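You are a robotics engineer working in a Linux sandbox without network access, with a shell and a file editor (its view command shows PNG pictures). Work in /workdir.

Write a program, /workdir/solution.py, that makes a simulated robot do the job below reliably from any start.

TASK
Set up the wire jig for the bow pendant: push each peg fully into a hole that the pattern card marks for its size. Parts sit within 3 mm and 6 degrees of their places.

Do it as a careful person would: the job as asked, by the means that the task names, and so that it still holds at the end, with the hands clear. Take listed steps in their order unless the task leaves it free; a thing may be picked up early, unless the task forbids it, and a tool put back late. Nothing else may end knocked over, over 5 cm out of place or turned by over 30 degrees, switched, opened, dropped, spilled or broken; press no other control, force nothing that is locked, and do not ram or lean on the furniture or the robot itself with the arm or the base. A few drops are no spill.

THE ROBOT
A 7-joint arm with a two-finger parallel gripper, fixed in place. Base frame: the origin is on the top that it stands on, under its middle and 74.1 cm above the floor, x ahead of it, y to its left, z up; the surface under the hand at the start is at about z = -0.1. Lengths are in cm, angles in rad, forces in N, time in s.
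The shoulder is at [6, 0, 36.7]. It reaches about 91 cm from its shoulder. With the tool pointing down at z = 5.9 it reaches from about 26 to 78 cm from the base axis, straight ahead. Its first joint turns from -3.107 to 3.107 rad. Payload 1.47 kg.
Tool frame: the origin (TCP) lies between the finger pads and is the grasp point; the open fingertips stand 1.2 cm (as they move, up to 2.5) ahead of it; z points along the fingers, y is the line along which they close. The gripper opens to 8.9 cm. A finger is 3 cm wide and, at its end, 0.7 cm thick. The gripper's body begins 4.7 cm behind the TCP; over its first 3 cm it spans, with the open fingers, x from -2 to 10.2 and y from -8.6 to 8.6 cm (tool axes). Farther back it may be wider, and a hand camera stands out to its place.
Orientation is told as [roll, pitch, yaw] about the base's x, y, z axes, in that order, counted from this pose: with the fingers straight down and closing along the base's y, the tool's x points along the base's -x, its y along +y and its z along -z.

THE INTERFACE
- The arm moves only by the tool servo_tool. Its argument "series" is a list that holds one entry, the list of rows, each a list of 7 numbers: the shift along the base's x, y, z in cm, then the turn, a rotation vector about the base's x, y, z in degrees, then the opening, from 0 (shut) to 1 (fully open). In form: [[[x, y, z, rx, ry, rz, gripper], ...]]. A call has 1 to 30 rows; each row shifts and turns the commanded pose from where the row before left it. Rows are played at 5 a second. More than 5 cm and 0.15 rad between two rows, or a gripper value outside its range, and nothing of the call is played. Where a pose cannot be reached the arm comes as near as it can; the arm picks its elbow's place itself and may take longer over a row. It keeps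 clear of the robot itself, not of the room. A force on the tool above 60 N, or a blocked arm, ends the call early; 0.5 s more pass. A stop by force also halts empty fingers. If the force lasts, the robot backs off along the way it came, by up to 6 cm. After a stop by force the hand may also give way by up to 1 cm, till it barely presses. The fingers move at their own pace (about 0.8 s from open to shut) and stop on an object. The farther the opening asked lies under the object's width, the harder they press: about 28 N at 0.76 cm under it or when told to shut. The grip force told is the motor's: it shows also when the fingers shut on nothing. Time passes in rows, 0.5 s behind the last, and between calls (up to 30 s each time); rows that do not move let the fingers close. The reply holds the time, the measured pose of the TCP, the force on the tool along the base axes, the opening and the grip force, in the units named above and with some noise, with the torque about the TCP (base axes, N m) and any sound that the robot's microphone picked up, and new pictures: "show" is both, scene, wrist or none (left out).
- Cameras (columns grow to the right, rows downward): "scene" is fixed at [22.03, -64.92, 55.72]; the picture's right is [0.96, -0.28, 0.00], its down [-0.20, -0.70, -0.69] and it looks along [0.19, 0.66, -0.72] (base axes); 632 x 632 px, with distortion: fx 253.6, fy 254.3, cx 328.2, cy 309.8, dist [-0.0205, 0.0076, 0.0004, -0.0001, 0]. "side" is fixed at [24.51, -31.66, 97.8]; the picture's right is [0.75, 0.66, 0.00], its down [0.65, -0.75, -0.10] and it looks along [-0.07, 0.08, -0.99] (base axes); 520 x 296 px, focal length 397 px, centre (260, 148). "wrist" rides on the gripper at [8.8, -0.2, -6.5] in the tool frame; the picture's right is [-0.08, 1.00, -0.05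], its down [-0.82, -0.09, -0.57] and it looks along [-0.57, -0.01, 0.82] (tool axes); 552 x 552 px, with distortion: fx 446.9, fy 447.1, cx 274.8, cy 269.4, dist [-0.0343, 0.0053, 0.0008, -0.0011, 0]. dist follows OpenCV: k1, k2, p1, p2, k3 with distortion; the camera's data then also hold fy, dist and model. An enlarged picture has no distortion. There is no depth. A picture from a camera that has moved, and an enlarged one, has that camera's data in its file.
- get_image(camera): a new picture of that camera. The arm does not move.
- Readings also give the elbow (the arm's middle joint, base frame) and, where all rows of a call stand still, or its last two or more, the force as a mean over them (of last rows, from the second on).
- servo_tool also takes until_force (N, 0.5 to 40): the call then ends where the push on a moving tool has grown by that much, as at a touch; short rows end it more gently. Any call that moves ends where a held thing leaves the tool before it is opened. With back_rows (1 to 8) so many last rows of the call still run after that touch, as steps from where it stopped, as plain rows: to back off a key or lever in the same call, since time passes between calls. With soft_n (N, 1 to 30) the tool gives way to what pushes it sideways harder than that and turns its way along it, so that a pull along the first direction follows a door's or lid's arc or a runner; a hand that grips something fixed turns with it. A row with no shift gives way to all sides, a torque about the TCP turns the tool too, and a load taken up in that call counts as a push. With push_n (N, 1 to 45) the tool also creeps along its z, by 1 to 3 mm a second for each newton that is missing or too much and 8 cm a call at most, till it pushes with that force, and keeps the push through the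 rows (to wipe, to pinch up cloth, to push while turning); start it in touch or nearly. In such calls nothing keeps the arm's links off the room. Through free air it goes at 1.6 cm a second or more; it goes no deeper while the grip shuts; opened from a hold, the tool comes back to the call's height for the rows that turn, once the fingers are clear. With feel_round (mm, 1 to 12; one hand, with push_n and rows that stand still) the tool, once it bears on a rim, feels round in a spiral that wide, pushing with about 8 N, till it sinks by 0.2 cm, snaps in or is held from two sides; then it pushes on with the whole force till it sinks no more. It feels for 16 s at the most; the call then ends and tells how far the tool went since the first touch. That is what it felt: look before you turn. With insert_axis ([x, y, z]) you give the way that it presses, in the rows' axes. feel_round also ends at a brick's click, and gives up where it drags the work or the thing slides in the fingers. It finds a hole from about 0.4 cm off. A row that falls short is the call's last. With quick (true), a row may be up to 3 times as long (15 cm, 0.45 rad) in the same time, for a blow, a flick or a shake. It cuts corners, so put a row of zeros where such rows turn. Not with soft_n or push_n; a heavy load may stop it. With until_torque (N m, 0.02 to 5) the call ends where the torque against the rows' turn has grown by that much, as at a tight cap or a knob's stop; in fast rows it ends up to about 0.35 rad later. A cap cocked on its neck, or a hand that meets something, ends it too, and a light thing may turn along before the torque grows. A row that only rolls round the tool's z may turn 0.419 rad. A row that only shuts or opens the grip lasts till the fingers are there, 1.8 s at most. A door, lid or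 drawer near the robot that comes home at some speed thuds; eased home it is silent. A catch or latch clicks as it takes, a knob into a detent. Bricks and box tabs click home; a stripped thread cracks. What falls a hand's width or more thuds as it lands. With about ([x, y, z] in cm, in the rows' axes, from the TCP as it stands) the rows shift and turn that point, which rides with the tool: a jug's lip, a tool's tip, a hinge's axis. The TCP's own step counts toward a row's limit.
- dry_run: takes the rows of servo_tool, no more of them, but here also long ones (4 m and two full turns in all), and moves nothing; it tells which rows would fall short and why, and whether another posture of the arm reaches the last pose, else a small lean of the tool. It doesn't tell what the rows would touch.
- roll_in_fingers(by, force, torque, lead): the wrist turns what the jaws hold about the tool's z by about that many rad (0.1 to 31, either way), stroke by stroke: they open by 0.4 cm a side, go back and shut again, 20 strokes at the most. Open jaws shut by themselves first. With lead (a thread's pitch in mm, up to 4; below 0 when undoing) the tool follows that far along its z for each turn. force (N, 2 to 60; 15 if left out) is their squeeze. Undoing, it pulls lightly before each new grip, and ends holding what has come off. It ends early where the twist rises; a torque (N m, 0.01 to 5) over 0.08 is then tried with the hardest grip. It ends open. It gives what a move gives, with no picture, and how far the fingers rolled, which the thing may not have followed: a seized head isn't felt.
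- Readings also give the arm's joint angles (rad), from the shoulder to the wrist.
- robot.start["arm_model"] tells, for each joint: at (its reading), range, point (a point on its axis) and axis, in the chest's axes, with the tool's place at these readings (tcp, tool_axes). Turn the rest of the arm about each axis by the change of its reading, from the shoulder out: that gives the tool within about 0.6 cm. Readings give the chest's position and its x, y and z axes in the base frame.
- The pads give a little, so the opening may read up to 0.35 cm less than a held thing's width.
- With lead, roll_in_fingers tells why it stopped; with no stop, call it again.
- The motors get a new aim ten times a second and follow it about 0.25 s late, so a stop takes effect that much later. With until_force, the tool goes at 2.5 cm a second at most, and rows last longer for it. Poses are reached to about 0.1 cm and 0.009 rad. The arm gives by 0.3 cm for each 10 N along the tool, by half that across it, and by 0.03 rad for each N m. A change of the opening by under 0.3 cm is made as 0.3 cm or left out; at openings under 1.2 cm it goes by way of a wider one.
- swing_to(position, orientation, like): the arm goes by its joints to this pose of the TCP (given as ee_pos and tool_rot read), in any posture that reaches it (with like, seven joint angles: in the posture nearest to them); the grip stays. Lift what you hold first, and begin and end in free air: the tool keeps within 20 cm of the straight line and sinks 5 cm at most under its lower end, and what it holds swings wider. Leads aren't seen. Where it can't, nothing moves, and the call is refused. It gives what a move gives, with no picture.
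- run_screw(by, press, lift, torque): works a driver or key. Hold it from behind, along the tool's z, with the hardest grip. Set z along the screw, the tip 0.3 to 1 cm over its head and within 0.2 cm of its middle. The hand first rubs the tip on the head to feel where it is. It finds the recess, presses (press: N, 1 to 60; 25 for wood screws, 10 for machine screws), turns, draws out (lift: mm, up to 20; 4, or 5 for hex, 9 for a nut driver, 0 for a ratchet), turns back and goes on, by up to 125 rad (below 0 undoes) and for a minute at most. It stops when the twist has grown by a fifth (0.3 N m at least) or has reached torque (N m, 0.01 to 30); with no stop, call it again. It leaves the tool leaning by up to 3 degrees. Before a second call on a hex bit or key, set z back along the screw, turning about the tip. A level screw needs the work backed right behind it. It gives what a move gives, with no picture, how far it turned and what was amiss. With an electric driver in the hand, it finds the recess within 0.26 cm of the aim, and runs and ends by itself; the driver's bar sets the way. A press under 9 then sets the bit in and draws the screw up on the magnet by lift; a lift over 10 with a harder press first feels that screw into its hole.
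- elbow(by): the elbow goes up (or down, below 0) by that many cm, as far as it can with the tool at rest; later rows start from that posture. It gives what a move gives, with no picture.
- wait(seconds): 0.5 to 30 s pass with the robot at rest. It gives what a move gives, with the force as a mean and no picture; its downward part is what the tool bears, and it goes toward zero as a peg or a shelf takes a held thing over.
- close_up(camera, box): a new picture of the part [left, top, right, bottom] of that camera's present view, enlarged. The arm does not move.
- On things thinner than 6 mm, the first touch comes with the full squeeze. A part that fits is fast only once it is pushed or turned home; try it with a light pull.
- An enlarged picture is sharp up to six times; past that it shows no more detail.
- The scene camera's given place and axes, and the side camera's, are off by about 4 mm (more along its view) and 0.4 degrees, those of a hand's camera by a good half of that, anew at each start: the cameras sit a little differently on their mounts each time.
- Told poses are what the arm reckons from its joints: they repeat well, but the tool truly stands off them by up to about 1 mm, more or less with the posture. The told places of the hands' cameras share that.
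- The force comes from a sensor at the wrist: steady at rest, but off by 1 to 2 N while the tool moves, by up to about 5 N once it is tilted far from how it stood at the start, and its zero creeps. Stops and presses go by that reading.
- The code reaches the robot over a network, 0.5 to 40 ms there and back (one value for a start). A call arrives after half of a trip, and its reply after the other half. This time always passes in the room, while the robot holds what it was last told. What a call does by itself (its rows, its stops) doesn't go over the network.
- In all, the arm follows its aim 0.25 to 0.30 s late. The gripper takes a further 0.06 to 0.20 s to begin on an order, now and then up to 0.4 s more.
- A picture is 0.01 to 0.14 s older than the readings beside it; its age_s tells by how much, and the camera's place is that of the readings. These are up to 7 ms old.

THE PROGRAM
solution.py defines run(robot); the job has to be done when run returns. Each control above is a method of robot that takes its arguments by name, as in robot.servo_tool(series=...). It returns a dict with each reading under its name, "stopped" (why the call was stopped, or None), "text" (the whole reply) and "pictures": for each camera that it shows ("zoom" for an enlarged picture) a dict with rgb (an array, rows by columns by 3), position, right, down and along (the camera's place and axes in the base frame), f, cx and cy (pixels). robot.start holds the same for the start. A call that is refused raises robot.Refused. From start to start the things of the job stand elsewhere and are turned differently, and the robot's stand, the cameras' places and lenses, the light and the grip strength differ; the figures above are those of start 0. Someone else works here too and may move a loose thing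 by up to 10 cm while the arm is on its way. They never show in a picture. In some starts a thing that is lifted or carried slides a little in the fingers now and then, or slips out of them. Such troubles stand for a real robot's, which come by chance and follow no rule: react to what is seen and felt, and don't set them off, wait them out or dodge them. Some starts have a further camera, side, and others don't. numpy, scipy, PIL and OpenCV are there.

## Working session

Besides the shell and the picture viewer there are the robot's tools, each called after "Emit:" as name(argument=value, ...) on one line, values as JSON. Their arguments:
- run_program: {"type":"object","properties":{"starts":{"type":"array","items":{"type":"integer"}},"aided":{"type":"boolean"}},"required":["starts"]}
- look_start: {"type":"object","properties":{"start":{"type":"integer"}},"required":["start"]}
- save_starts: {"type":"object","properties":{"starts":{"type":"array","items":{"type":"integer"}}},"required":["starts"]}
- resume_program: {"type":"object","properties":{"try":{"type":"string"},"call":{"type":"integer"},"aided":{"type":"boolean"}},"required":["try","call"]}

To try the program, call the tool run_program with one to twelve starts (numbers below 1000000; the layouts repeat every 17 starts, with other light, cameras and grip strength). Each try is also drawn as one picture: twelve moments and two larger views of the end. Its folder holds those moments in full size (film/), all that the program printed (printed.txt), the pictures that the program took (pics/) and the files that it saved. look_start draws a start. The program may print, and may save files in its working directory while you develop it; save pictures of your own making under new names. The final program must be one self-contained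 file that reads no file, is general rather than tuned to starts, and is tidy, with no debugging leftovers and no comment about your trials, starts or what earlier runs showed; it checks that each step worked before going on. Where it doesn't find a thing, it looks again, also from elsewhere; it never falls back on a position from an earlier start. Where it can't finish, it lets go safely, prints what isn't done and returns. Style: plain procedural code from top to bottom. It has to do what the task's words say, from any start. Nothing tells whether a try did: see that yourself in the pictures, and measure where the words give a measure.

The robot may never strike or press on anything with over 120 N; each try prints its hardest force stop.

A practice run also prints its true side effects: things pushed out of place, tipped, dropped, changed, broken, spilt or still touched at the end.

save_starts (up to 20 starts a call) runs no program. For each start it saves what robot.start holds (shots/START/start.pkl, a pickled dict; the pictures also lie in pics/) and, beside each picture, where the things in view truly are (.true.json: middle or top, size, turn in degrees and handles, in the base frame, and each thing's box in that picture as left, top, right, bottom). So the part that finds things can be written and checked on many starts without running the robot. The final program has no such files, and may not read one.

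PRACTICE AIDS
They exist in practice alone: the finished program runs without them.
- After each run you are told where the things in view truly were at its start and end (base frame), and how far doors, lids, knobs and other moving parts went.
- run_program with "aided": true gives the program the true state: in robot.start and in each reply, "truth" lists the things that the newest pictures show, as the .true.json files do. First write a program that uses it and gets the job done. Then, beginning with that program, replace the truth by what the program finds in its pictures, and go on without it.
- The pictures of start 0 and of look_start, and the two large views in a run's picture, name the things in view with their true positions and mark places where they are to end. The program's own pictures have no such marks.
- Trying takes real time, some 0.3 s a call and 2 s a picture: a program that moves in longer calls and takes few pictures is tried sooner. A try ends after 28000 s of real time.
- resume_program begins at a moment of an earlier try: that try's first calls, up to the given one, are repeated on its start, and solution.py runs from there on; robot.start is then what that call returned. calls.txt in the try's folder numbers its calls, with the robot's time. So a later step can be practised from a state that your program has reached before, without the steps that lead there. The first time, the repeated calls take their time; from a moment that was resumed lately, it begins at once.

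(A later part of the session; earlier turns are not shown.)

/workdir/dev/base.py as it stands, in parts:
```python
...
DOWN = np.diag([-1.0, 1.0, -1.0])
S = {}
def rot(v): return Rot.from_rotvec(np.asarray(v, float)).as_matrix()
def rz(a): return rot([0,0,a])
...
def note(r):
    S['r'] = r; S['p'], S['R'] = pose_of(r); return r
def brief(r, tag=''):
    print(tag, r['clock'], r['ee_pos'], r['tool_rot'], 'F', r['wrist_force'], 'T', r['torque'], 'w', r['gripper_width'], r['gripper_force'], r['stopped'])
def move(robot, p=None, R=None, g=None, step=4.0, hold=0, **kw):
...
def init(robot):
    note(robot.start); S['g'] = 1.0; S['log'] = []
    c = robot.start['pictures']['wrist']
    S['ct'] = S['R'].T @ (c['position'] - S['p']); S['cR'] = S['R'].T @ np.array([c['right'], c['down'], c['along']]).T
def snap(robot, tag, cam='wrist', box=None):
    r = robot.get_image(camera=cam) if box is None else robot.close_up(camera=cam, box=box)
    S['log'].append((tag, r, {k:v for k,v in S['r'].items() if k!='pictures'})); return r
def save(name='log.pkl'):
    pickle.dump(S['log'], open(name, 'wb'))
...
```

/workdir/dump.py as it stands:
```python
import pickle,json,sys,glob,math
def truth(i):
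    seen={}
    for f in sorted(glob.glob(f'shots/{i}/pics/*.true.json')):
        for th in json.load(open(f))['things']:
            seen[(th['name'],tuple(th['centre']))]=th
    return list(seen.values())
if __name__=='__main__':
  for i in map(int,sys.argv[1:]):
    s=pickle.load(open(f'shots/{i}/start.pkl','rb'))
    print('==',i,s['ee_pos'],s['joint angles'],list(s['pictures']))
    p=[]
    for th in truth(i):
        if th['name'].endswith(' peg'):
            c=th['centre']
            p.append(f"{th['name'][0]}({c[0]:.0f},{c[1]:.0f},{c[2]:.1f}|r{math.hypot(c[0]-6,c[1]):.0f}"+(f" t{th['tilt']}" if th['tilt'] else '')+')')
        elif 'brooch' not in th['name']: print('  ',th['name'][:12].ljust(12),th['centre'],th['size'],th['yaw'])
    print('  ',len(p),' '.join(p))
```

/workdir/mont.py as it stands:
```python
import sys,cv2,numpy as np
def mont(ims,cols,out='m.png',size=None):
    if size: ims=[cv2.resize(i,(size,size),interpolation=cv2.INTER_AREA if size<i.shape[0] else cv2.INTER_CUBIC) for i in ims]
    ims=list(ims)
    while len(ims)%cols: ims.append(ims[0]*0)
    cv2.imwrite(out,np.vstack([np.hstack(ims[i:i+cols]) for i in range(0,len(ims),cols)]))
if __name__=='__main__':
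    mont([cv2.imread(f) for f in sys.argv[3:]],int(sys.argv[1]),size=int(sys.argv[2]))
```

View /workdir/m.png

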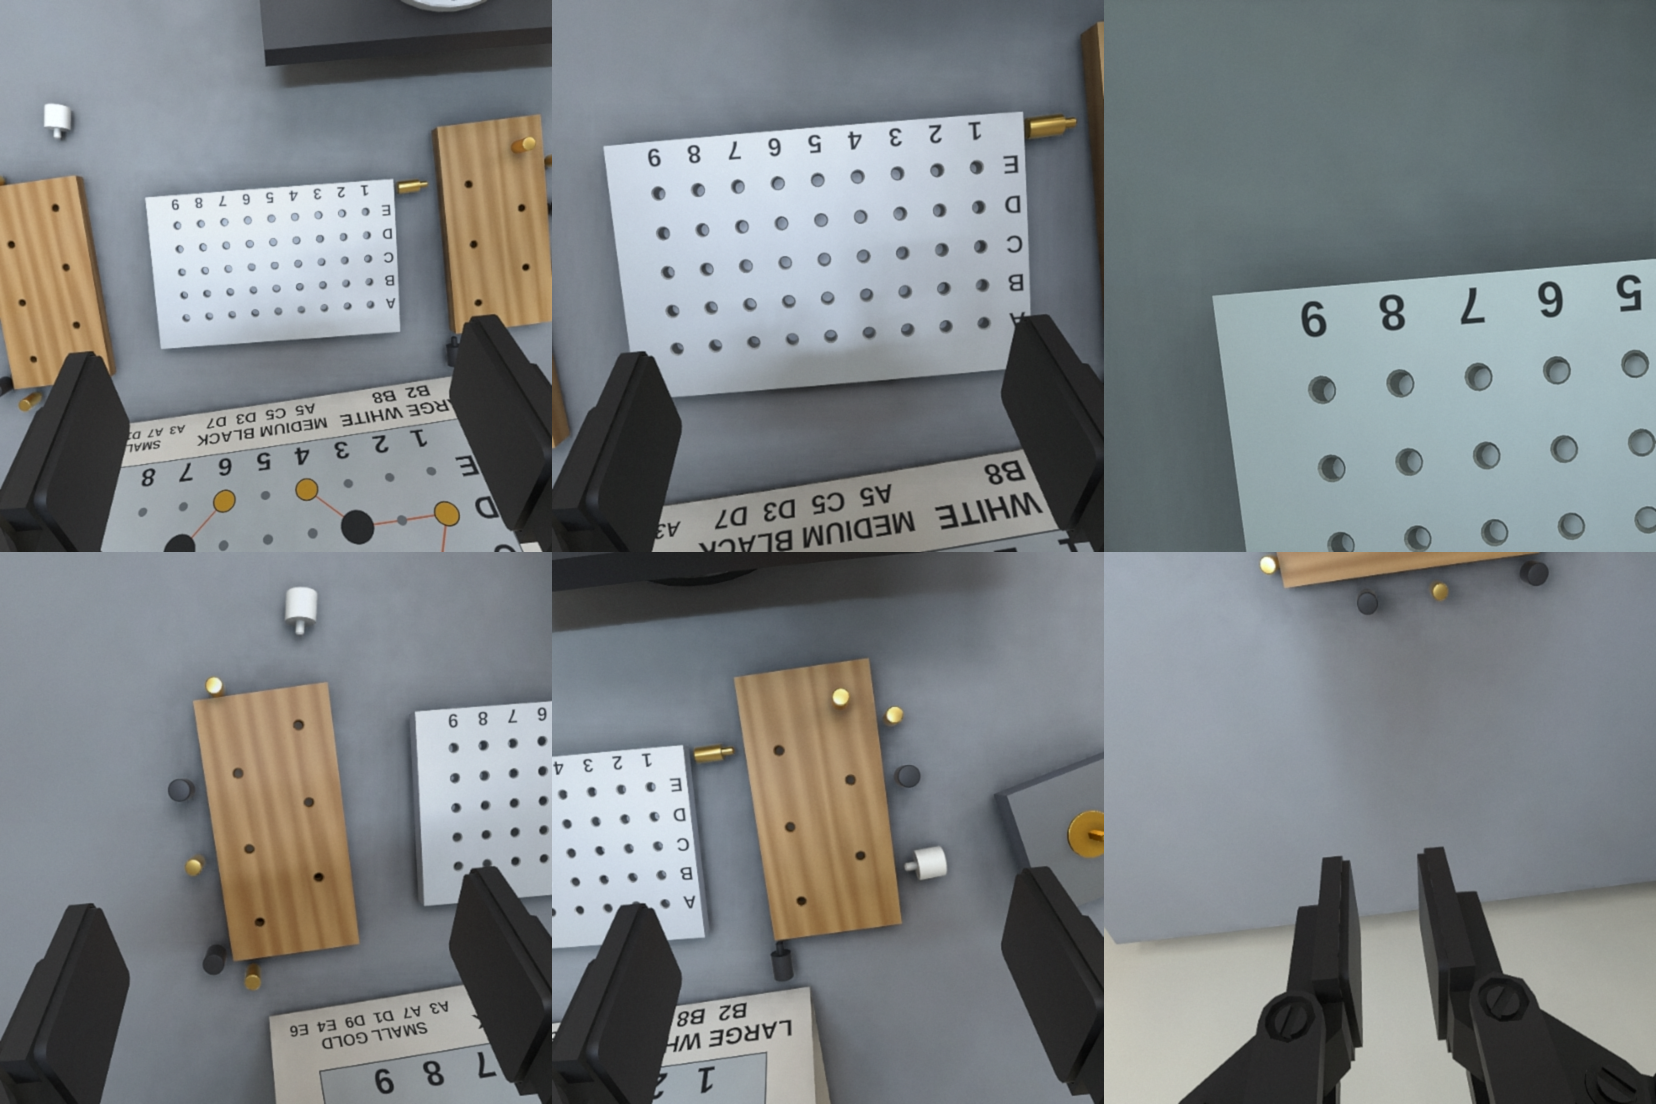

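```bash
cd /workdir; cat >> dev/base.py <<'E'

def batch_rot(axis, ang):
    k = np.array([[0,-axis[2],axis[1]],[axis[2],0,-axis[0]],[-axis[1],axis[0],0]])
    return np.eye(3) + np.sin(ang)[:,None,None]*k + (1-np.cos(ang))[:,None,None]*(k@k)
def arm_init(start):
    m = start['arm_model']; c = np.array(start['chest position'])
    ax = np.array(m['axis']); ax /= np.linalg.norm(ax,axis=1)[:,None]
    S['arm'] = dict(at=np.array(m['at']), lim=np.array(m['range']), pt=np.array(m['point'])+c, ax=ax, tcp=np.array(m['tcp'])+c, R=np.array(m['tool_axes']).T)
def fk(q):
    a = S['arm']; q = np.atleast_2d(q); n = len(q)
    R = np.tile(np.eye(3),(n,1,1)); t = np.zeros((n,3)); P=[]; A=[]
    for j in range(7):
        p = R@a['pt'][j]+t; P.append(p); A.append(R@a['ax'][j])
        R = R@batch_rot(a['ax'][j], q[:,j]-a['at'][j]); t = p-R@a['pt'][j]
    return R@a['tcp']+t, R@a['R'], np.stack(P,1), np.stack(A,1)
def ik(p, R, seed=None, w3=0.0):
    a = S['arm']; p = np.atleast_2d(p); R = R.reshape(-1,3,3); n=len(p)
    wr = p - 24.7*R[:,:,2]
    q = np.tile([0,0.3,0,2.0,0,0.9,0.0],(n,1)); q[:,0]=np.arctan2(wr[:,1],wr[:,0]-6)
    if seed is not None: q[:,1:] = seed[1:]
    Rc = fk(q)[1]; M = Rc.transpose(0,2,1)@R
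    q[:,6] += np.arctan2(M[:,1,0]-M[:,0,1], M[:,0,0]+M[:,1,1])
    W = np.array([1,1,w3,1,1,1,1.0])
    for it in range(60):
        pc,Rc,P,A = fk(q)
        e = np.hstack([(p-pc)/30, Rot.from_matrix(R@Rc.transpose(0,2,1)).as_rotvec()])
        J = np.concatenate([np.cross(A,pc[:,None]-P)/30, A],2).transpose(0,2,1)*W
        dq = (J.transpose(0,2,1)@np.linalg.solve(J@J.transpose(0,2,1)+1e-3*np.eye(6), e[...,None]))[...,0]*W
        q += dq*np.minimum(1,0.4/np.abs(dq).max(1,keepdims=True).clip(1e-9))
        q[:,:6] = np.clip(q[:,:6], a['lim'][:6,0], a['lim'][:6,1])
    q[:,6] = (q[:,6]+np.pi)%(2*np.pi)-np.pi
    return q, np.linalg.norm(e,axis=1)
def swing(robot, p, R, like=None):
    if like is None:
        q,e = ik(np.array(p,float),R); like=q[0]; print('ik',np.round(like,2),np.round(e,4))
    try:
        r = note(robot.swing_to(position=[float(x) for x in p], orientation=[float(x) for x in Rot.from_matrix(R@DOWN).as_euler('xyz')], like=[float(x) for x in like]))
        print('  got', r['joint angles'], r['clock'], np.round(S['p']-p,2), r['stopped']); return r
    except robot.Refused as ex:
        print('refused', ex)
E
cat > dev/e2.py <<'E'
def run(robot):
    init(robot); arm_init(robot.start)
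    c = robot.start['pictures']['scene']
    move(robot, S['p'] + [0,0,8]); move(robot, [30,-25,36])
    p = c['position'] + 32*c['along']
    z = c['down']; y = c['along']
    R = np.array([np.cross(y,z), y, z]).T
    z = -c['right']
    for k,(zz,yy) in enumerate([(c['down'], c['along']), (c['down'], c['right'])]):
        R = np.array([np.cross(yy,zz), yy, zz]).T
        R = Rot.from_matrix(R).as_matrix()
        swing(robot, p, R)
        for g in ([0.18] if k==0 else [0.18, 0.0, 0.36, 1.0]):
            brief(move(robot, g=g, hold=5))
            if g in (0.18,1.0): snap(robot, f'full{k}', 'scene', box=[328-180,310-320,328+180,310+40] if False else [328-170,0,328+170,340])
            snap(robot, f'zoom{k}', 'scene', box=[328-50,310-65,328+50,310+35])
    swing(robot, [20,-55,20], rz(-0.6)@DOWN)
    for g in [0.0,0.14,0.18,0.24,0.36,0.5,1.0]:
        move(robot, [20,-55,3.2], rz(-0.6)@DOWN, g=g, hold=4)
        r = move(robot, [20,-55,0.6], step=0.1, until_force=3); brief(r, 'touch')
        brief(note(robot.wait(seconds=0.5)))
    print(r['text'])
    move(robot, [20,-55,10], g=0.18)
    for a in [15,30,45,60]:
        R = rz(-0.6)@rot([0,math.radians(a),0])@DOWN
        h = 2.5*math.cos(math.radians(a))+1.5*math.sin(math.radians(a))
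        move(robot, [20,-50,h+2], R); move(robot, [20,-50,h+0.5], R)
        r = move(robot, [20,-50,h-2], step=0.1, until_force=3); brief(r, f'tilt{a}'); print(r['joint angles'])
        move(robot, S['p']+[0,0,3])
    save()
E
cat dev/base.py dev/e2.py > solution.py
cat > t.py <<'E'
exec(open('dev/base.py').read())
s=pickle.load(open('shots/0/start.pkl','rb')); arm_init(s)
np.set_printoptions(precision=2,suppress=True,linewidth=150)
print(fk(np.zeros(7)))
for r in [14,16,18,20,25,40,60,70,72]:
    print(r,ik(np.array([6+r,0,4.]),rz(1)@DOWN))
c=s['pictures']['scene'];p = c['position'] + 32*c['along']
for zz,yy in [(c['down'], c['along']), (c['down'], c['right'])]:
    print(ik(p,np.array([np.cross(yy,zz), yy, zz]).T))
for a in [15,30,45,60]:
    R = rz(-0.6)@rot([0,math.radians(a),0])@DOWN
    q,e=ik(np.array([20,-50,3.]),R);print(q,e,fk(q)[2][0,3:],R[:,0])
E
python3 t.py
```

```text
(array([[ -4.11,  -0.03, 124.92]]), array([[[-1., -0.,  0.],
        [ 0., -1.,  0.],
        [ 0.,  0.,  1.]]]), array([[[  6.  ,  -0.02,  36.7 ],
        [  6.  ,  -0.02,  36.7 ],
        [  6.  ,  -0.02,  66.  ],
        [ 11.25,  -0.02,  66.  ],
        [  3.5 ,  -0.02, 100.25],
        [  3.5 ,  -0.02, 100.25],
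        [ -4.11,  -0.03, 109.94]]]), array([[[ 0.,  0.,  1.],
        [ 0.,  1.,  0.],
        [ 0., -0.,  1.],
        [-0.,  1.,  0.],
        [ 0., -0.,  1.],
        [ 0.,  1.,  0.],
        [ 0.,  0.,  1.]]]))
14 (array([[ 0.  ,  0.26,  0.  ,  3.16,  0.  , -0.4 ,  2.14]]), array([0.28]))
16 (array([[ 0.  ,  0.26,  0.  ,  3.16,  0.  , -0.34,  2.14]]), array([0.15]))
18 (array([[ 0.  ,  0.25,  0.  ,  3.16,  0.  , -0.28,  2.14]]), array([0.02]))
20 (array([[ 0.  ,  0.25,  0.  ,  3.11,  0.  , -0.22,  2.14]]), array([0.]))
25 (array([[ 0.  ,  0.27,  0.  ,  2.96,  0.  , -0.1 ,  2.14]]), array([0.]))
40 (array([[ 0.  ,  0.46,  0.  ,  2.47, -0.  ,  0.21,  2.14]]), array([0.]))
60 (array([[ 0.  ,  0.87,  0.  ,  1.63, -0.  ,  0.64,  2.14]]), array([0.]))
70 (array([[0.  , 1.25, 0.  , 0.89, 0.  , 0.99, 2.14]]), array([0.]))
72 (array([[0.  , 1.52, 0.  , 0.4 , 0.  , 1.22, 2.14]]), array([0.]))
(array([[-0.91, -0.15,  0.  ,  2.4 , -1.15,  0.7 , -2.92]]), array([0.]))
(array([[-0.91, -0.15,  0.  ,  2.4 , -1.15,  0.7 , -1.35]]), array([0.]))
[[-1.25  0.8   0.    1.77 -0.22  0.79  2.67]] [0.] [[ 13.88 -23.43  53.31]
 [ 21.83 -47.06  28.59]
 [ 21.83 -47.06  28.59]
 [ 23.2  -52.2   17.47]] [-0.8   0.55  0.26]
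[[-1.18  0.97  0.    1.47 -0.3   1.17  2.74]] [0.] [[ 16.24 -25.13  48.98]
 [ 26.84 -51.11  27.88]
 [ 26.84 -51.11  27.88]
 [ 26.18 -54.24  15.97]] [-0.71  0.49  0.5 ]
[[-1.13  1.23  0.    1.05 -0.36  1.58  2.75]] [0.] [[ 18.59 -26.53  41.67]
 [ 31.95 -54.64  25.41]
 [ 31.95 -54.64  25.41]
 [ 28.74 -55.99  13.59]] [-0.58  0.4   0.71]
[[-1.08  1.59  0.    0.47 -0.45  2.03  2.68]] [0.09] [[ 19.81 -25.77  31.02]
 [ 35.83 -55.62  21.79]
 [ 35.83 -55.62  21.79]
 [ 29.87 -55.6   11.  ]] [-0.41  0.28  0.87]
```

```bash
cd /workdir; python3 - <<'E'
s=open('dev/e2.py').read()
s=s.replace("    move(robot, [20,-55,10], g=0.18)\n","    move(robot, [20,-55,12], g=0.18); swing(robot,[12,-62,12],rz(1.57)@DOWN)\n").replace("R = rz(-0.6)@rot([0,math","R = rz(1.57)@rot([0,math").replace("[20,-50,","[12,-62,")
open('dev/e2.py','w').write(s)
E
cat dev/base.py dev/e2.py > solution.py
```

```text
(no output)
```

Emit:
run_program(starts=[0], aided=true)

```text
start 0: the program ran to its end; ended at 96 s after 57 calls; force stops 0; side effects: none; picture: runs/003_start0/film.png
truly, at the start (base frame, cm): wire jig plate middle [29.6, -13.7, 0.7], turned -91.0 degrees; small peg middle [20.9, 8.9, 2.2], turned -37.0 degrees; medium peg middle [26.4, 13.1, 1.3], turned -143.0 degrees; small peg middle [22.2, 12.5, 1.3], turned 127.0 degrees; large peg middle [32.9, 14.0, 1.0], turned 4.0 degrees; small peg middle [23.4, -0.4, 0.5], turned 3.0 degrees; medium peg middle [39.4, 2.8, 0.7], turned 91.0 degrees; medium peg middle [26.3, -41.6, 1.3], turned -121.0 degrees; small peg middle [31.7, -41.3, 1.3], turned -38.0 degrees; large peg middle [15.0, -32.2, 1.0], turned -102.0 degrees; small peg middle [19.6, -38.5, 1.3], turned -76.0 degrees; medium peg middle [38.9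, -40.7, 1.3], turned 35.0 degrees; small peg middle [40.5, -38.0, 1.3], turned -110.0 degrees; pattern card middle [52.8, -15.7, 13.2], turned -86.0 degrees; right peg block middle [29.6, -35.1, 0.8], turned -88.0 degrees; left peg block middle [27.8, 6.9, 0.8], turned -88.0 degrees
truly, at the end (base frame, cm): wire jig plate middle [29.6, -13.7, 0.7], turned -91.0 degrees; small peg middle [20.9, 8.9, 2.2], turned -37.0 degrees; medium peg middle [26.4, 13.1, 1.3], turned -143.0 degrees; small peg middle [22.2, 12.5, 1.3], turned 127.0 degrees; large peg middle [32.9, 14.0, 1.0], turned 4.0 degrees; small peg middle [23.4, -0.4, 0.5], turned 3.0 degrees; medium peg middle [39.4, 2.8, 0.7], turned 91.0 degrees; medium peg middle [26.3, -41.6, 1.3], turned -121.0 degrees; small peg middle [31.7, -41.3, 1.3], turned -38.0 degrees; large peg middle [15.0, -32.2, 1.0], turned -102.0 degrees; small peg middle [19.6, -38.5, 1.3], turned -76.0 degrees; medium peg middle [38.9, -40.7, 1.3], turned 35.0 degrees; small peg middle [40.5, -38.0, 1.3], turned -110.0 degrees; right peg block middle [29.6, -35.1, 0.8], turned -88.0 degrees
 the commanded pose now lies on the row's line, as far along as the tool got
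 60.1 [20.01, -55.02, 2.31] [0.004, -0.003, -0.607] F [-0.1, 0.5, 0.2] T [-0.06, -0.02, -0.02] w 4.48 0.1 None
touch 66.9 [19.95, -55.02, 1.2] [-0.005, 0.0, -0.598] F [0.0, 0.1, 0.7] T [0.05, -0.04, 0.0] w 8.84 0.3 stopped in row 24: the force on the tool changed by as much as was asked; the commanded pose now lies on the row's line, as far along as the tool got
 67.9 [19.94, -55.02, 1.2] [-0.005, 0.0, -0.601] F [0.1, 0.1, 0.6] T [0.04, -0.05, 0.0] w 8.84 0.0 None
clock: 66.9
ee_pos: [19.95, -55.02, 1.2]
tool_rot: [-0.005, 0.0, -0.598]
wrist_force: [0.0, 0.1, 0.7]
torque: [0.05, -0.04, 0.0]
gripper_width: 8.84
gripper_force: 0.3
joint angles: [-1.243, 0.859, -0.082, 1.773, 0.117, 0.511, 2.344]
elbow: [13.88, -24.39, 51.9]
joints allow a turn about the tool's z of: [1.222, -6.109]
chest position: [-0.0, -0.02, 36.7]
chest axes: [[1.0, 0.0, 0.0], [0.0, 1.0, 0.0], [0.0, 0.0, 1.0]]
stopped in row 24: the force on the tool changed by as much as was asked; the commanded pose now lies on the row's line, as far along as the tool got
ik [-1.47  0.77  0.    1.54  0.    0.83  0.1 ] [0.]
  got [-1.475, 0.771, 0.002, 1.539, -0.007, 0.833, 0.103] 74.0 [ 0.04 -0.01  0.02] None
tilt15 77.9 [12.02, -62.06, 2.77] [-0.004, 0.262, 1.569] F [0.5, -0.3, 0.1] T [0.03, 0.1, -0.02] w 1.57 0.2 stopped in row 8: the force on the tool changed by as much as was asked; the commanded pose now lies on the row's line, as far along as the tool got
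[-1.442, 0.878, -0.031, 1.782, -0.012, 0.222, 0.124]
tilt30 82.6 [12.02, -62.04, 2.85] [0.0, 0.53, 1.569] F [0.7, -0.6, -0.2] T [0.04, 0.08, -0.04] w 1.57 0.1 stopped in row 7: the force on the tool changed by as much as was asked; the commanded pose now lies on the row's line, as far along as the tool got
[-1.361, 0.899, -0.108, 1.958, -0.003, -0.237, 0.171]
tilt45 88.4 [12.06, -62.06, 2.77] [-0.004, 0.787, 1.567] F [0.9, -1.0, -0.1] T [0.04, 0.09, -0.09] w 1.57 0.1 stopped in row 8: the force on the tool changed by as much as was asked; the commanded pose now lies on the row's line, as far along as the tool got
[-1.292, 1.019, -0.162, 2.007, 0.061, -0.649, 0.187]
tilt60 95.2 [12.04, -62.06, 2.47] [-0.004, 1.049, 1.566] F [1.2, -1.4, 0.5] T [0.06, 0.1, -0.15] w 1.57 0.1 stopped in row 10: the force on the tool changed by as much as was asked; the commanded pose now lies on the row's line, as far along as the tool got
[-1.251, 1.215, -0.183, 1.936, 0.155, -1.018, 0.197]
```

```bash
cd /workdir; d=$(ls -d runs/* | tail -1); cut -c1-200 $d/printed.txt | head -24; python3 mont.py 4 500 $d/pics/*zoom.png
```

```text
ik [-0.91 -0.15  0.    2.4  -1.15  0.7  -2.92] [0.]
  got [-0.869, -0.147, -0.042, 2.398, -1.145, 0.705, -2.922] 9.7 [ 0.04 -0.02  0.06] None
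 12.3 [28.21, -43.73, 32.59] [-0.806, 0.002, -0.285] F [0.8, -1.2, 0.0] T [0.13, 0.09, -0.13] w 1.57 0.1 None
ik [-0.91 -0.15  0.    2.4  -1.15  0.7  -1.35] [0.]
  got [-0.902, -0.147, -0.012, 2.402, -1.147, 0.696, -1.347] 14.8 [ 0.02 -0.    0.  ] None
 16.6 [28.19, -43.72, 32.56] [-0.002, -0.808, -1.85] F [0.9, -1.1, 0.3] T [0.14, 0.09, -0.13] w 1.57 0.0 None
 18.8 [28.19, -43.72, 32.55] [-0.002, -0.808, -1.85] F [1.0, -1.0, 0.1] T [0.12, 0.09, -0.13] w 0.0 22.8 None
 21.0 [28.19, -43.72, 32.55] [-0.002, -0.808, -1.85] F [1.0, -1.1, 0.2] T [0.13, 0.09, -0.13] w 3.2 0.0 None
 23.4 [28.19, -43.72, 32.54] [-0.002, -0.808, -1.85] F [1.0, -1.0, 0.2] T [0.13, 0.09, -0.14] w 8.87 0.0 None
ik [-1.32  0.46  0.    1.8   0.    0.88  2.42] [0.]
  got [-1.258, 0.466, -0.072, 1.798, 0.044, 0.88, 2.395] 28.4 [ 0.   -0.05  0.03] None
touch 33.4 [19.98, -54.94, 2.36] [0.004, 0.006, -0.599] F [-0.5, 0.0, -0.1] T [0.01, -0.07, -0.01] w 0.0 22.7 stopped in row 10: the force on the tool changed by as much as was asked; the commanded po
 34.4 [19.98, -54.95, 2.36] [0.004, 0.006, -0.599] F [-0.3, -0.2, -0.1] T [0.04, -0.04, -0.01] w 0.0 23.2 None
touch 38.5 [20.0, -55.02, 2.46] [-0.005, -0.007, -0.599] F [-0.1, -0.1, 0.2] T [0.04, -0.03, 0.0] w 1.21 0.1 stopped in row 10: the force on the tool changed by as much as was asked; the commanded pos
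 39.5 [19.99, -55.01, 2.46] [-0.005, -0.007, -0.599] F [0.0, -0.2, 0.1] T [0.04, -0.02, 0.0] w 1.21 0.0 None
touch 43.5 [20.04, -55.01, 2.47] [0.0, 0.004, -0.598] F [-0.4, 0.1, 0.5] T [0.0, -0.04, -0.01] w 1.6 0.1 stopped in row 10: the force on the tool changed by as much as was asked; the commanded pose no
 44.5 [20.05, -55.02, 2.47] [0.0, 0.004, -0.598] F [-0.3, 0.0, 0.1] T [0.01, -0.04, -0.01] w 1.6 0.1 None
touch 48.6 [19.99, -54.98, 2.47] [0.0, 0.004, -0.598] F [-0.4, 0.1, 0.6] T [0.02, -0.04, 0.0] w 2.09 0.2 stopped in row 10: the force on the tool changed by as much as was asked; the commanded pose no
 49.6 [19.99, -54.98, 2.47] [0.0, 0.004, -0.598] F [-0.4, 0.0, 0.4] T [0.01, -0.05, 0.0] w 2.09 0.1 None
touch 53.7 [20.01, -55.0, 2.42] [0.004, -0.003, -0.599] F [-0.1, -0.1, 0.4] T [0.03, -0.03, 0.0] w 3.2 0.0 stopped in row 10: the force on the tool changed by as much as was asked; the commanded pose 
 54.7 [20.0, -55.0, 2.42] [0.004, -0.003, -0.599] F [-0.2, -0.2, 0.2] T [0.04, -0.04, -0.01] w 3.2 0.0 None
touch 59.1 [20.01, -55.01, 2.31] [0.002, -0.003, -0.607] F [0.0, 0.5, 0.4] T [-0.03, -0.01, -0.01] w 4.48 0.0 stopped in row 11: the force on the tool changed by as much as was asked; the commanded po
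 60.1 [20.01, -55.02, 2.31] [0.004, -0.003, -0.607] F [-0.1, 0.5, 0.2] T [-0.06, -0.02, -0.02] w 4.48 0.1 None
touch 66.9 [19.95, -55.02, 1.2] [-0.005, 0.0, -0.598] F [0.0, 0.1, 0.7] T [0.05, -0.04, 0.0] w 8.84 0.3 stopped in row 24: the force on the tool changed by as much as was asked; the commanded pose now
```

View /workdir/m.png

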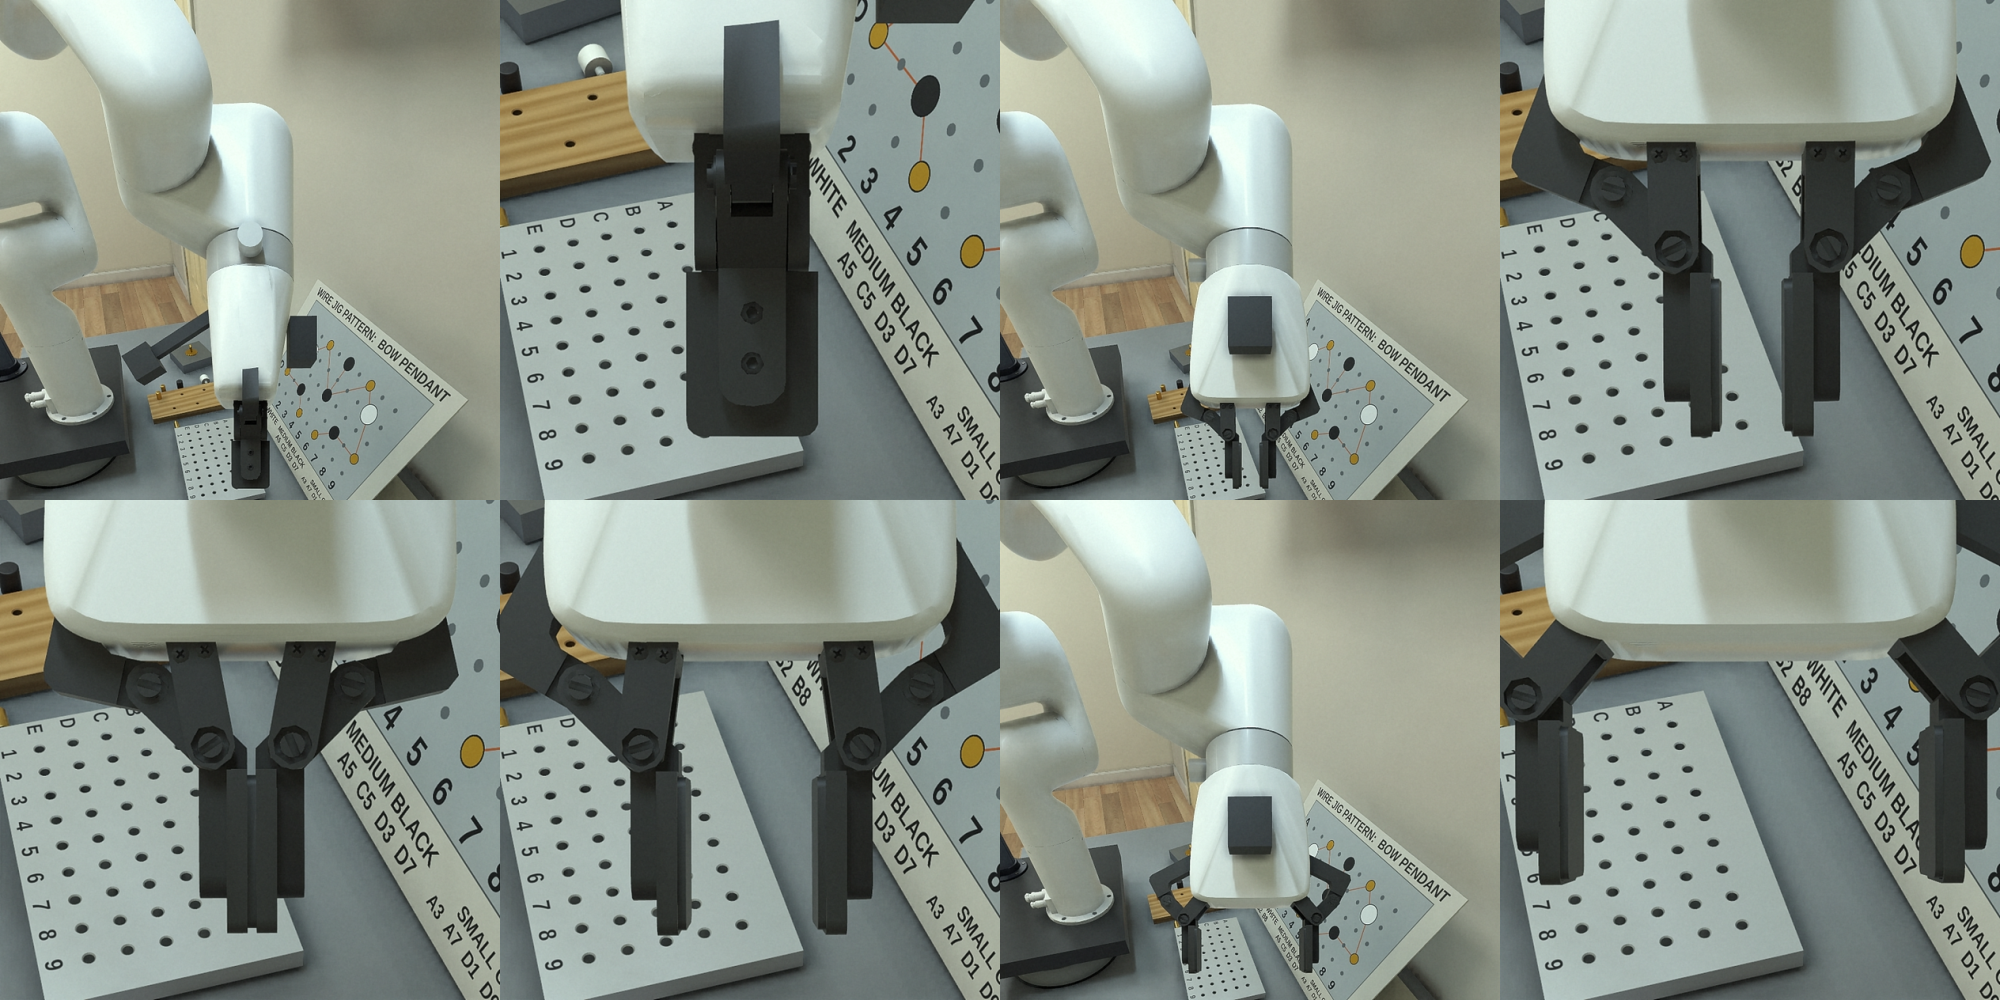

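```bash
cd /workdir; cat > dev/geo.py <<'E'
import pickle,cv2,numpy as np,json,sys,math
sys.path.insert(0,'/workdir')
from mont import mont
from dump import truth
def proj(c,P):
    X=(np.asarray(P,float)-c['position'])@np.array([c['right'],c['down'],c['along']]).T
    x=X[...,0]/X[...,2];y=X[...,1]/X[...,2]
    k=c.get('dist',[0]*5); r=x*x+y*y; g=1+k[0]*r+k[1]*r*r
    return np.stack([c['f']*(x*g+2*k[2]*x*y+k[3]*(r+2*x*x))+c['cx'],c.get('fy',c['f'])*(y*g+k[2]*(r+2*y*y)+2*k[3]*x*y)+c['cy']],-1)
def rect(c,o,u,v,w,h,s,grid=5):
    U,V=np.meshgrid(np.arange(int(w*s))/s,np.arange(int(h*s))/s)
    m=proj(c,np.array(o)+U[...,None]*np.array(u)+V[...,None]*np.array(v)).astype('f4')
    im=cv2.remap(c['rgb'],m[...,0],m[...,1],cv2.INTER_CUBIC)[:,:,::-1].copy()
    if grid:
      for a in np.arange(0,w,grid):
        for b in np.arange(0,h,grid): cv2.circle(im,(int(a*s),int(b*s)),1,(0,0,255),-1)
    return im
def st(i): return pickle.load(open(f'/workdir/shots/{i}/start.pkl','rb'))
E
cat > t.py <<'E'
from dev.geo import *
ims=[rect(st(i)['pictures'][c],[-25,25,10],[1,0,0],[0,-1,0],50,50,8) for i,c in [(0,'scene'),(1,'scene'),(8,'scene'),(11,'scene')]]
mont(ims,4,'m.png')
ims=[cv2.resize(st(i)['pictures']['scene']['rgb'][:,:,::-1],(400,400)) for i in (13,14,15,16)]
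cv2.imwrite('m.png',np.vstack([cv2.imread('m.png'),np.hstack(ims)]))
# card geometry from hand-picked corners in start 7 / 8
def ray(c,uv):
    p=cv2.undistortPoints(np.array([[uv]],float),np.array([[c['f'],0,c['cx']],[0,c.get('fy',c['f']),c['cy']],[0,0,1]]),np.array(c.get('dist',[0]*5),float))[0,0]
    return p[0]*c['right']+p[1]*c['down']+c['along']
for i in range(17):
    s=st(i);c=s['pictures']['wrist']; print(i,c['model'],c['f'],np.round(c['position']-s['ee_pos'],1),np.round(c['along'],2),np.round(c['right'],2),c['dist'][:2])
# shelves in start 6: front-right corner of the lower shelf
for i,pts in [(6,[(792-500,611-500),(768-500,605-500),(765-500,733-500),(869-500,771-500)]),(1,[(432,156),(404,165)]),(5,[(311,703-500),(292,816-500),(402,886-500)])]:
    c=st(i)['pictures']['scene']
    for uv in pts:
        d=ray(c,np.array(uv)*632/500); print(i,uv,[np.round(c['position']+d*(y-c['position'][1])/d[1]).tolist() for y in (35,45,55,65)], np.round(c['position']-d*c['position'][2]/d[2]))
E
python3 t.py
```

```text
0 radial 446.9 [-8.8 -0.3  6.4] [ 0.57 -0.01 -0.82] [0.08 1.   0.05] [-0.0343  0.0053]
1 radial 398.2 [-9.3 -0.7  6.7] [ 0.5   0.04 -0.87] [-0.09  1.   -0.  ] [-0.0251  0.0115]
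2 radial 350.2 [-8.8  0.4  6.8] [ 0.57 -0.   -0.82] [-0.05  1.   -0.04] [ 0.0192 -0.0086]
3 radial 400.7 [-9.  -0.3  6.9] [ 0.49  0.04 -0.87] [-0.08  1.    0.01] [-0.0139  0.0143]
4 radial 395.7 [-9.  -0.4  6.7] [ 0.58  0.05 -0.81] [-0.04  1.    0.03] [-0.0397 -0.0044]
5 radial 386.7 [-8.8 -0.2  6.5] [ 0.58 -0.01 -0.81] [-0.01  1.   -0.02] [-0.0063 -0.0202]
6 radial 363.5 [-9.2  0.   6.4] [ 0.46 -0.01 -0.89] [-0.02  1.   -0.02] [-0.0234  0.0094]
7 radial 382.9 [-9.3  0.   6.6] [ 0.49  0.   -0.87] [-0.05  1.   -0.03] [-0.0401  0.0234]
8 radial 363.9 [-8.7  0.1  6.8] [ 0.45 -0.06 -0.89] [ 0.03  1.   -0.05] [-0.0158  0.0186]
9 radial 402.3 [-9.2 -0.7  6.7] [ 0.56 -0.04 -0.83] [-0.05  1.   -0.08] [-0.023  0.001]
10 radial 361.4 [-9.4 -0.6  6.7] [ 0.58  0.06 -0.81] [-0.1   0.99 -0.  ] [ 0.0132 -0.0087]
11 radial 434.2 [-8.5 -0.6  6.6] [ 0.58 -0.04 -0.81] [-0.01  1.   -0.06] [ 0.0133 -0.0061]
12 radial 443.3 [-8.4 -0.3  6.4] [ 0.5  -0.05 -0.87] [ 0.07  1.   -0.02] [-0.0286  0.0037]
13 radial 444.0 [-9.  -0.5  6.8] [ 0.5  -0.02 -0.86] [-0.04  1.   -0.04] [-0.0389  0.0305]
14 radial 394.0 [-9.  -0.1  6.7] [ 0.49  0.   -0.87] [0.04 1.   0.02] [-0.0157 -0.0026]
15 radial 365.4 [-8.4 -0.1  6.5] [ 0.57 -0.06 -0.82] [ 0.05  1.   -0.03] [ 0.007  -0.0008]
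16 radial 368.0 [-8.7  0.2  6.5] [ 0.44  0.06 -0.89] [-0.    1.    0.07] [-0.0421  0.0129]
6 (292, 111) [[117.0, 35.0, 74.0], [128.0, 45.0, 76.0], [139.0, 55.0, 78.0], [151.0, 65.0, 80.0]] [-324. -359.    0.]
6 (268, 105) [[99.0, 35.0, 75.0], [108.0, 45.0, 77.0], [118.0, 55.0, 79.0], [127.0, 65.0, 81.0]] [-255. -341.    0.]
6 (265, 233) [[98.0, 35.0, 9.0], [108.0, 45.0, 4.0], [117.0, 55.0, -1.0], [126.0, 65.0, -5.0]] [115.  53.   0.]
6 (369, 271) [[253.0, 35.0, -69.0], [277.0, 45.0, -81.0], [302.0, 55.0, -94.0], [327.0, 65.0, -106.0]] [115. -20.   0.]
1 (432, 156) [[127.0, 35.0, 78.0], [141.0, 45.0, 80.0], [155.0, 55.0, 83.0], [170.0, 65.0, 86.0]] [-294. -258.    0.]
1 (404, 165) [[109.0, 35.0, 73.0], [122.0, 45.0, 75.0], [134.0, 55.0, 77.0], [146.0, 65.0, 79.0]] [-326. -319.    0.]
5 (311, 203) [[106.0, 35.0, 73.0], [115.0, 45.0, 75.0], [123.0, 55.0, 76.0], [132.0, 65.0, 78.0]] [-241. -376.    0.]
5 (292, 316) [[94.0, 35.0, 12.0], [101.0, 45.0, 7.0], [108.0, 55.0, 3.0], [115.0, 65.0, -1.0]] [113.  62.   0.]
5 (402, 386) [[193.0, 35.0, -56.0], [210.0, 45.0, -67.0], [227.0, 55.0, -78.0], [245.0, 65.0, -89.0]] [107. -15.   0.]
```

View /workdir/m.png

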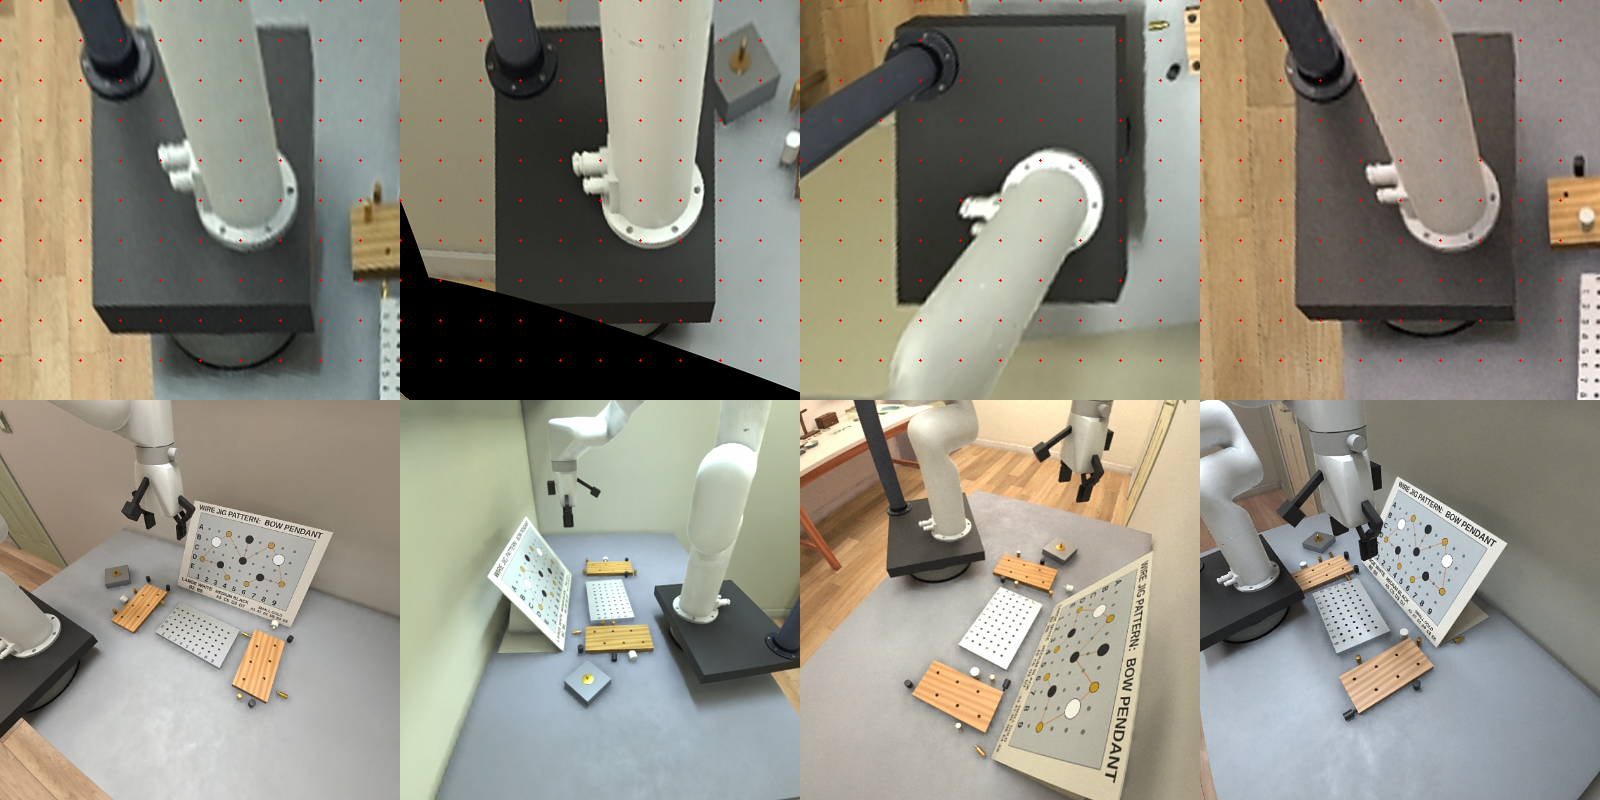

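```bash
cd /workdir; cat > t.py <<'E'
from dev.geo import *
from scipy.optimize import least_squares
L=pickle.load(open('runs/002_start0/log.pkl','rb'))
w0=st(0)['pictures']['wrist']; w1=L[0][1]['pictures']['wrist']
obs=[(w0,5,0,347,311),(w0,7,0,198,331),(w0,3,0,498,289),(w0,8,1,128,275),(w0,5,2,323,187),(w0,9,3,73,174),(w0,7,3,191,155),(w0,3,3,437,117),(w0,6,4,247,100),(w0,4,4,362,82),
(w1,6,4,224,501),(w1,4,4,307,489),(w1,3,3,358,526),(w1,1,3,447,514),(w1,1,4,431,471),(w1,8,4,142,512)]
def frame(p):
    u=np.array([math.cos(p[3]),math.sin(p[3]),0]);b=np.array([-u[1],u[0],0]);v=b*math.cos(p[4])+np.array([0,0,math.sin(p[4])]);return u,v
def res(p):
    u,v=frame(p)
    return np.concatenate([proj(c,p[:3]+p[5]*(u*(i-5)+v*(2-j)))-[x,y] for c,i,j,x,y in obs])
r=least_squares(res,[52,-15,14,-1.5,1,3.4]);p=r.x;print(p,np.degrees(p[3:5]),np.abs(r.fun).max())
u,v=frame(p)
L3=pickle.load(open('runs/003_start0/log.pkl','rb'))
a=rect(L3[0][1]['pictures']['zoom'],p[:3]-25*u+20*v,u,-v,50,40,14)
b=rect(w1,p[:3]-25*u+20*v,u,-v,50,40,14)
y=math.radians(-91);u=np.array([math.cos(y),math.sin(y),0]);v=np.array([-u[1],u[0],0])
c=rect(L[1][1]['pictures']['wrist'],np.array([29.6,-13.7,1.5])-12.5*u+10*v,u,-v,25,20,28,2.5)
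y=math.radians(2);u=np.array([math.cos(y),math.sin(y),0]);v=np.array([-u[1],u[0],0])
d=rect(L[4][1]['pictures']['wrist'],np.array([29.6,-35.1,1.7])-12.5*u+10*v,u,-v,25,20,28,2.5)
mont([a,b,c,d],2)
E
python3 t.py
```

```text
[ 51.21437031 -16.20810274  13.45939142  -1.50773541   1.03909749
   3.44356737] [-86.38687575  59.5359006 ] 2.188356043604472
```

View /workdir/m.png

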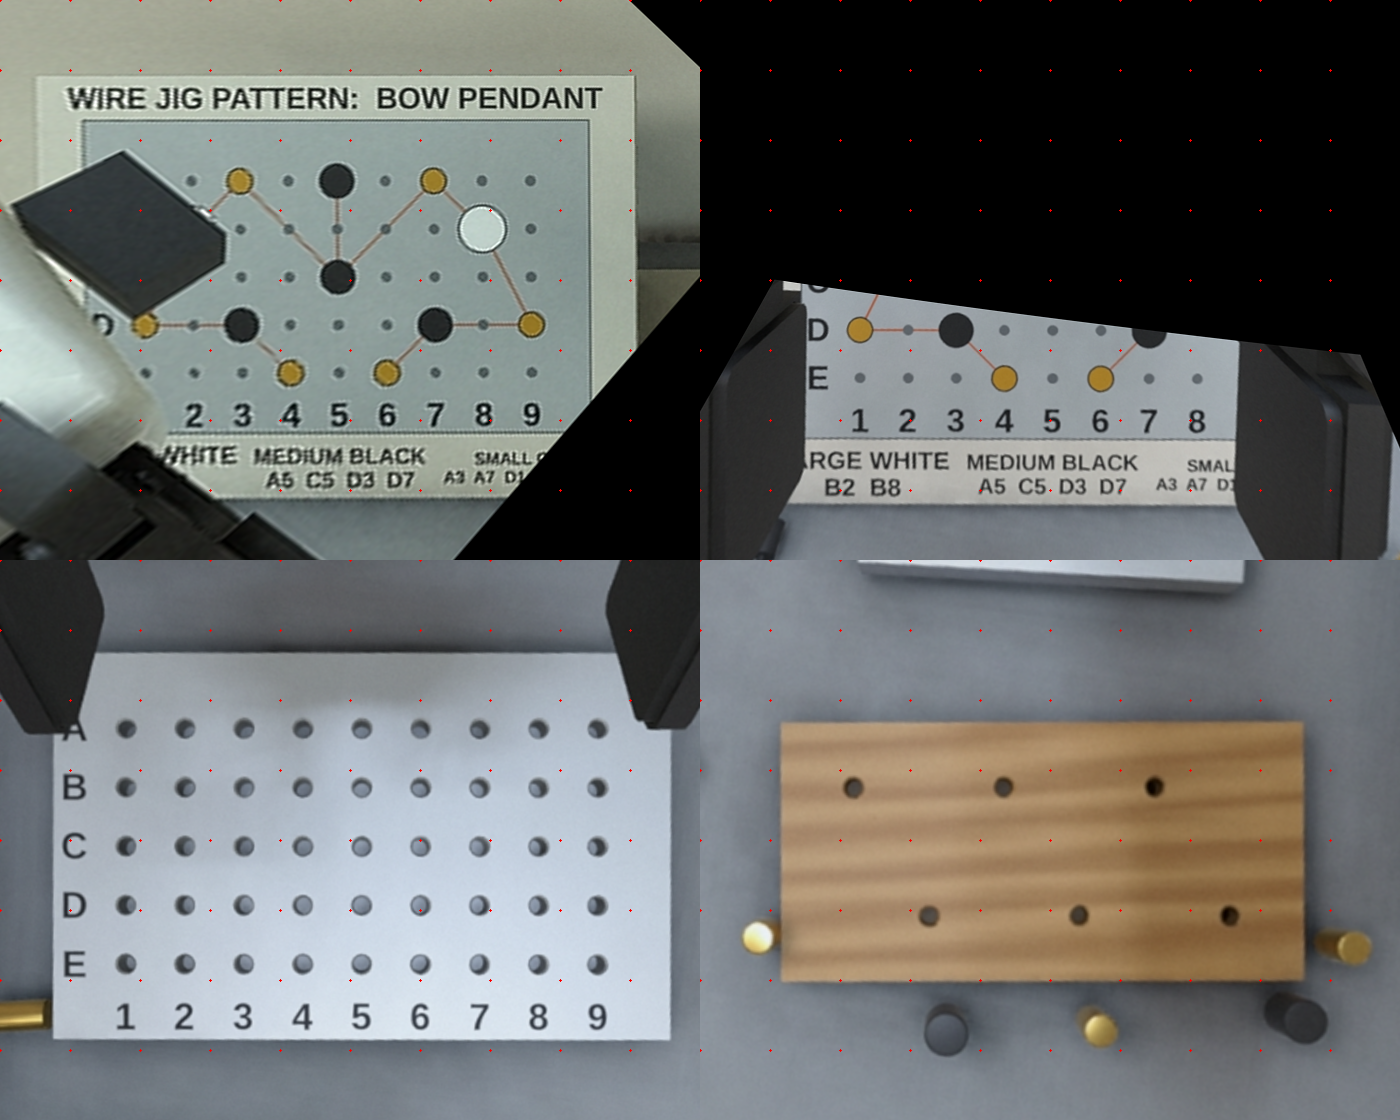

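Emit:
save_starts(starts=[17,18,19,20,21,22,23,24,25,26,27,28,29,30,31,32,33,34,35,52])

```text
shots/17: start.pkl, pics/000_scene.true.json, pics/000_wrist.true.json, pics/000_side.true.json
shots/18: start.pkl, pics/000_scene.true.json, pics/000_wrist.true.json, pics/000_side.true.json
shots/19: start.pkl, pics/000_scene.true.json, pics/000_wrist.true.json, pics/000_side.true.json
shots/20: start.pkl, pics/000_scene.true.json, pics/000_wrist.true.json, pics/000_side.true.json
shots/21: start.pkl, pics/000_scene.true.json, pics/000_wrist.true.json, pics/000_side.true.json
shots/22: start.pkl, pics/000_scene.true.json, pics/000_wrist.true.json, pics/000_side.true.json
shots/23: start.pkl, pics/000_scene.true.json, pics/000_wrist.true.json, pics/000_side.true.json
shots/24: start.pkl, pics/000_scene.true.json, pics/000_wrist.true.json, pics/000_side.true.json
shots/25: start.pkl, pics/000_scene.true.json, pics/000_wrist.true.json, pics/000_side.true.json
shots/26: start.pkl, pics/000_scene.true.json, pics/000_wrist.true.json, pics/000_side.true.json
shots/27: start.pkl, pics/000_scene.true.json, pics/000_wrist.true.json, pics/000_side.true.json
shots/28: start.pkl, pics/000_scene.true.json, pics/000_wrist.true.json, pics/000_side.true.json
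shots/29: start.pkl, pics/000_scene.true.json, pics/000_wrist.true.json, pics/000_side.true.json
shots/30: start.pkl, pics/000_scene.true.json, pics/000_wrist.true.json, pics/000_side.true.json
shots/31: start.pkl, pics/000_scene.true.json, pics/000_wrist.true.json, pics/000_side.true.json
shots/32: start.pkl, pics/000_scene.true.json, pics/000_wrist.true.json, pics/000_side.true.json
shots/33: start.pkl, pics/000_scene.true.json, pics/000_wrist.true.json, pics/000_side.true.json
shots/34: start.pkl, pics/000_scene.true.json, pics/000_wrist.true.json, pics/000_side.true.json
shots/35: start.pkl, pics/000_scene.true.json, pics/000_wrist.true.json, pics/000_side.true.json
shots/52: start.pkl, pics/000_scene.true.json, pics/000_wrist.true.json, pics/000_side.true.json
```

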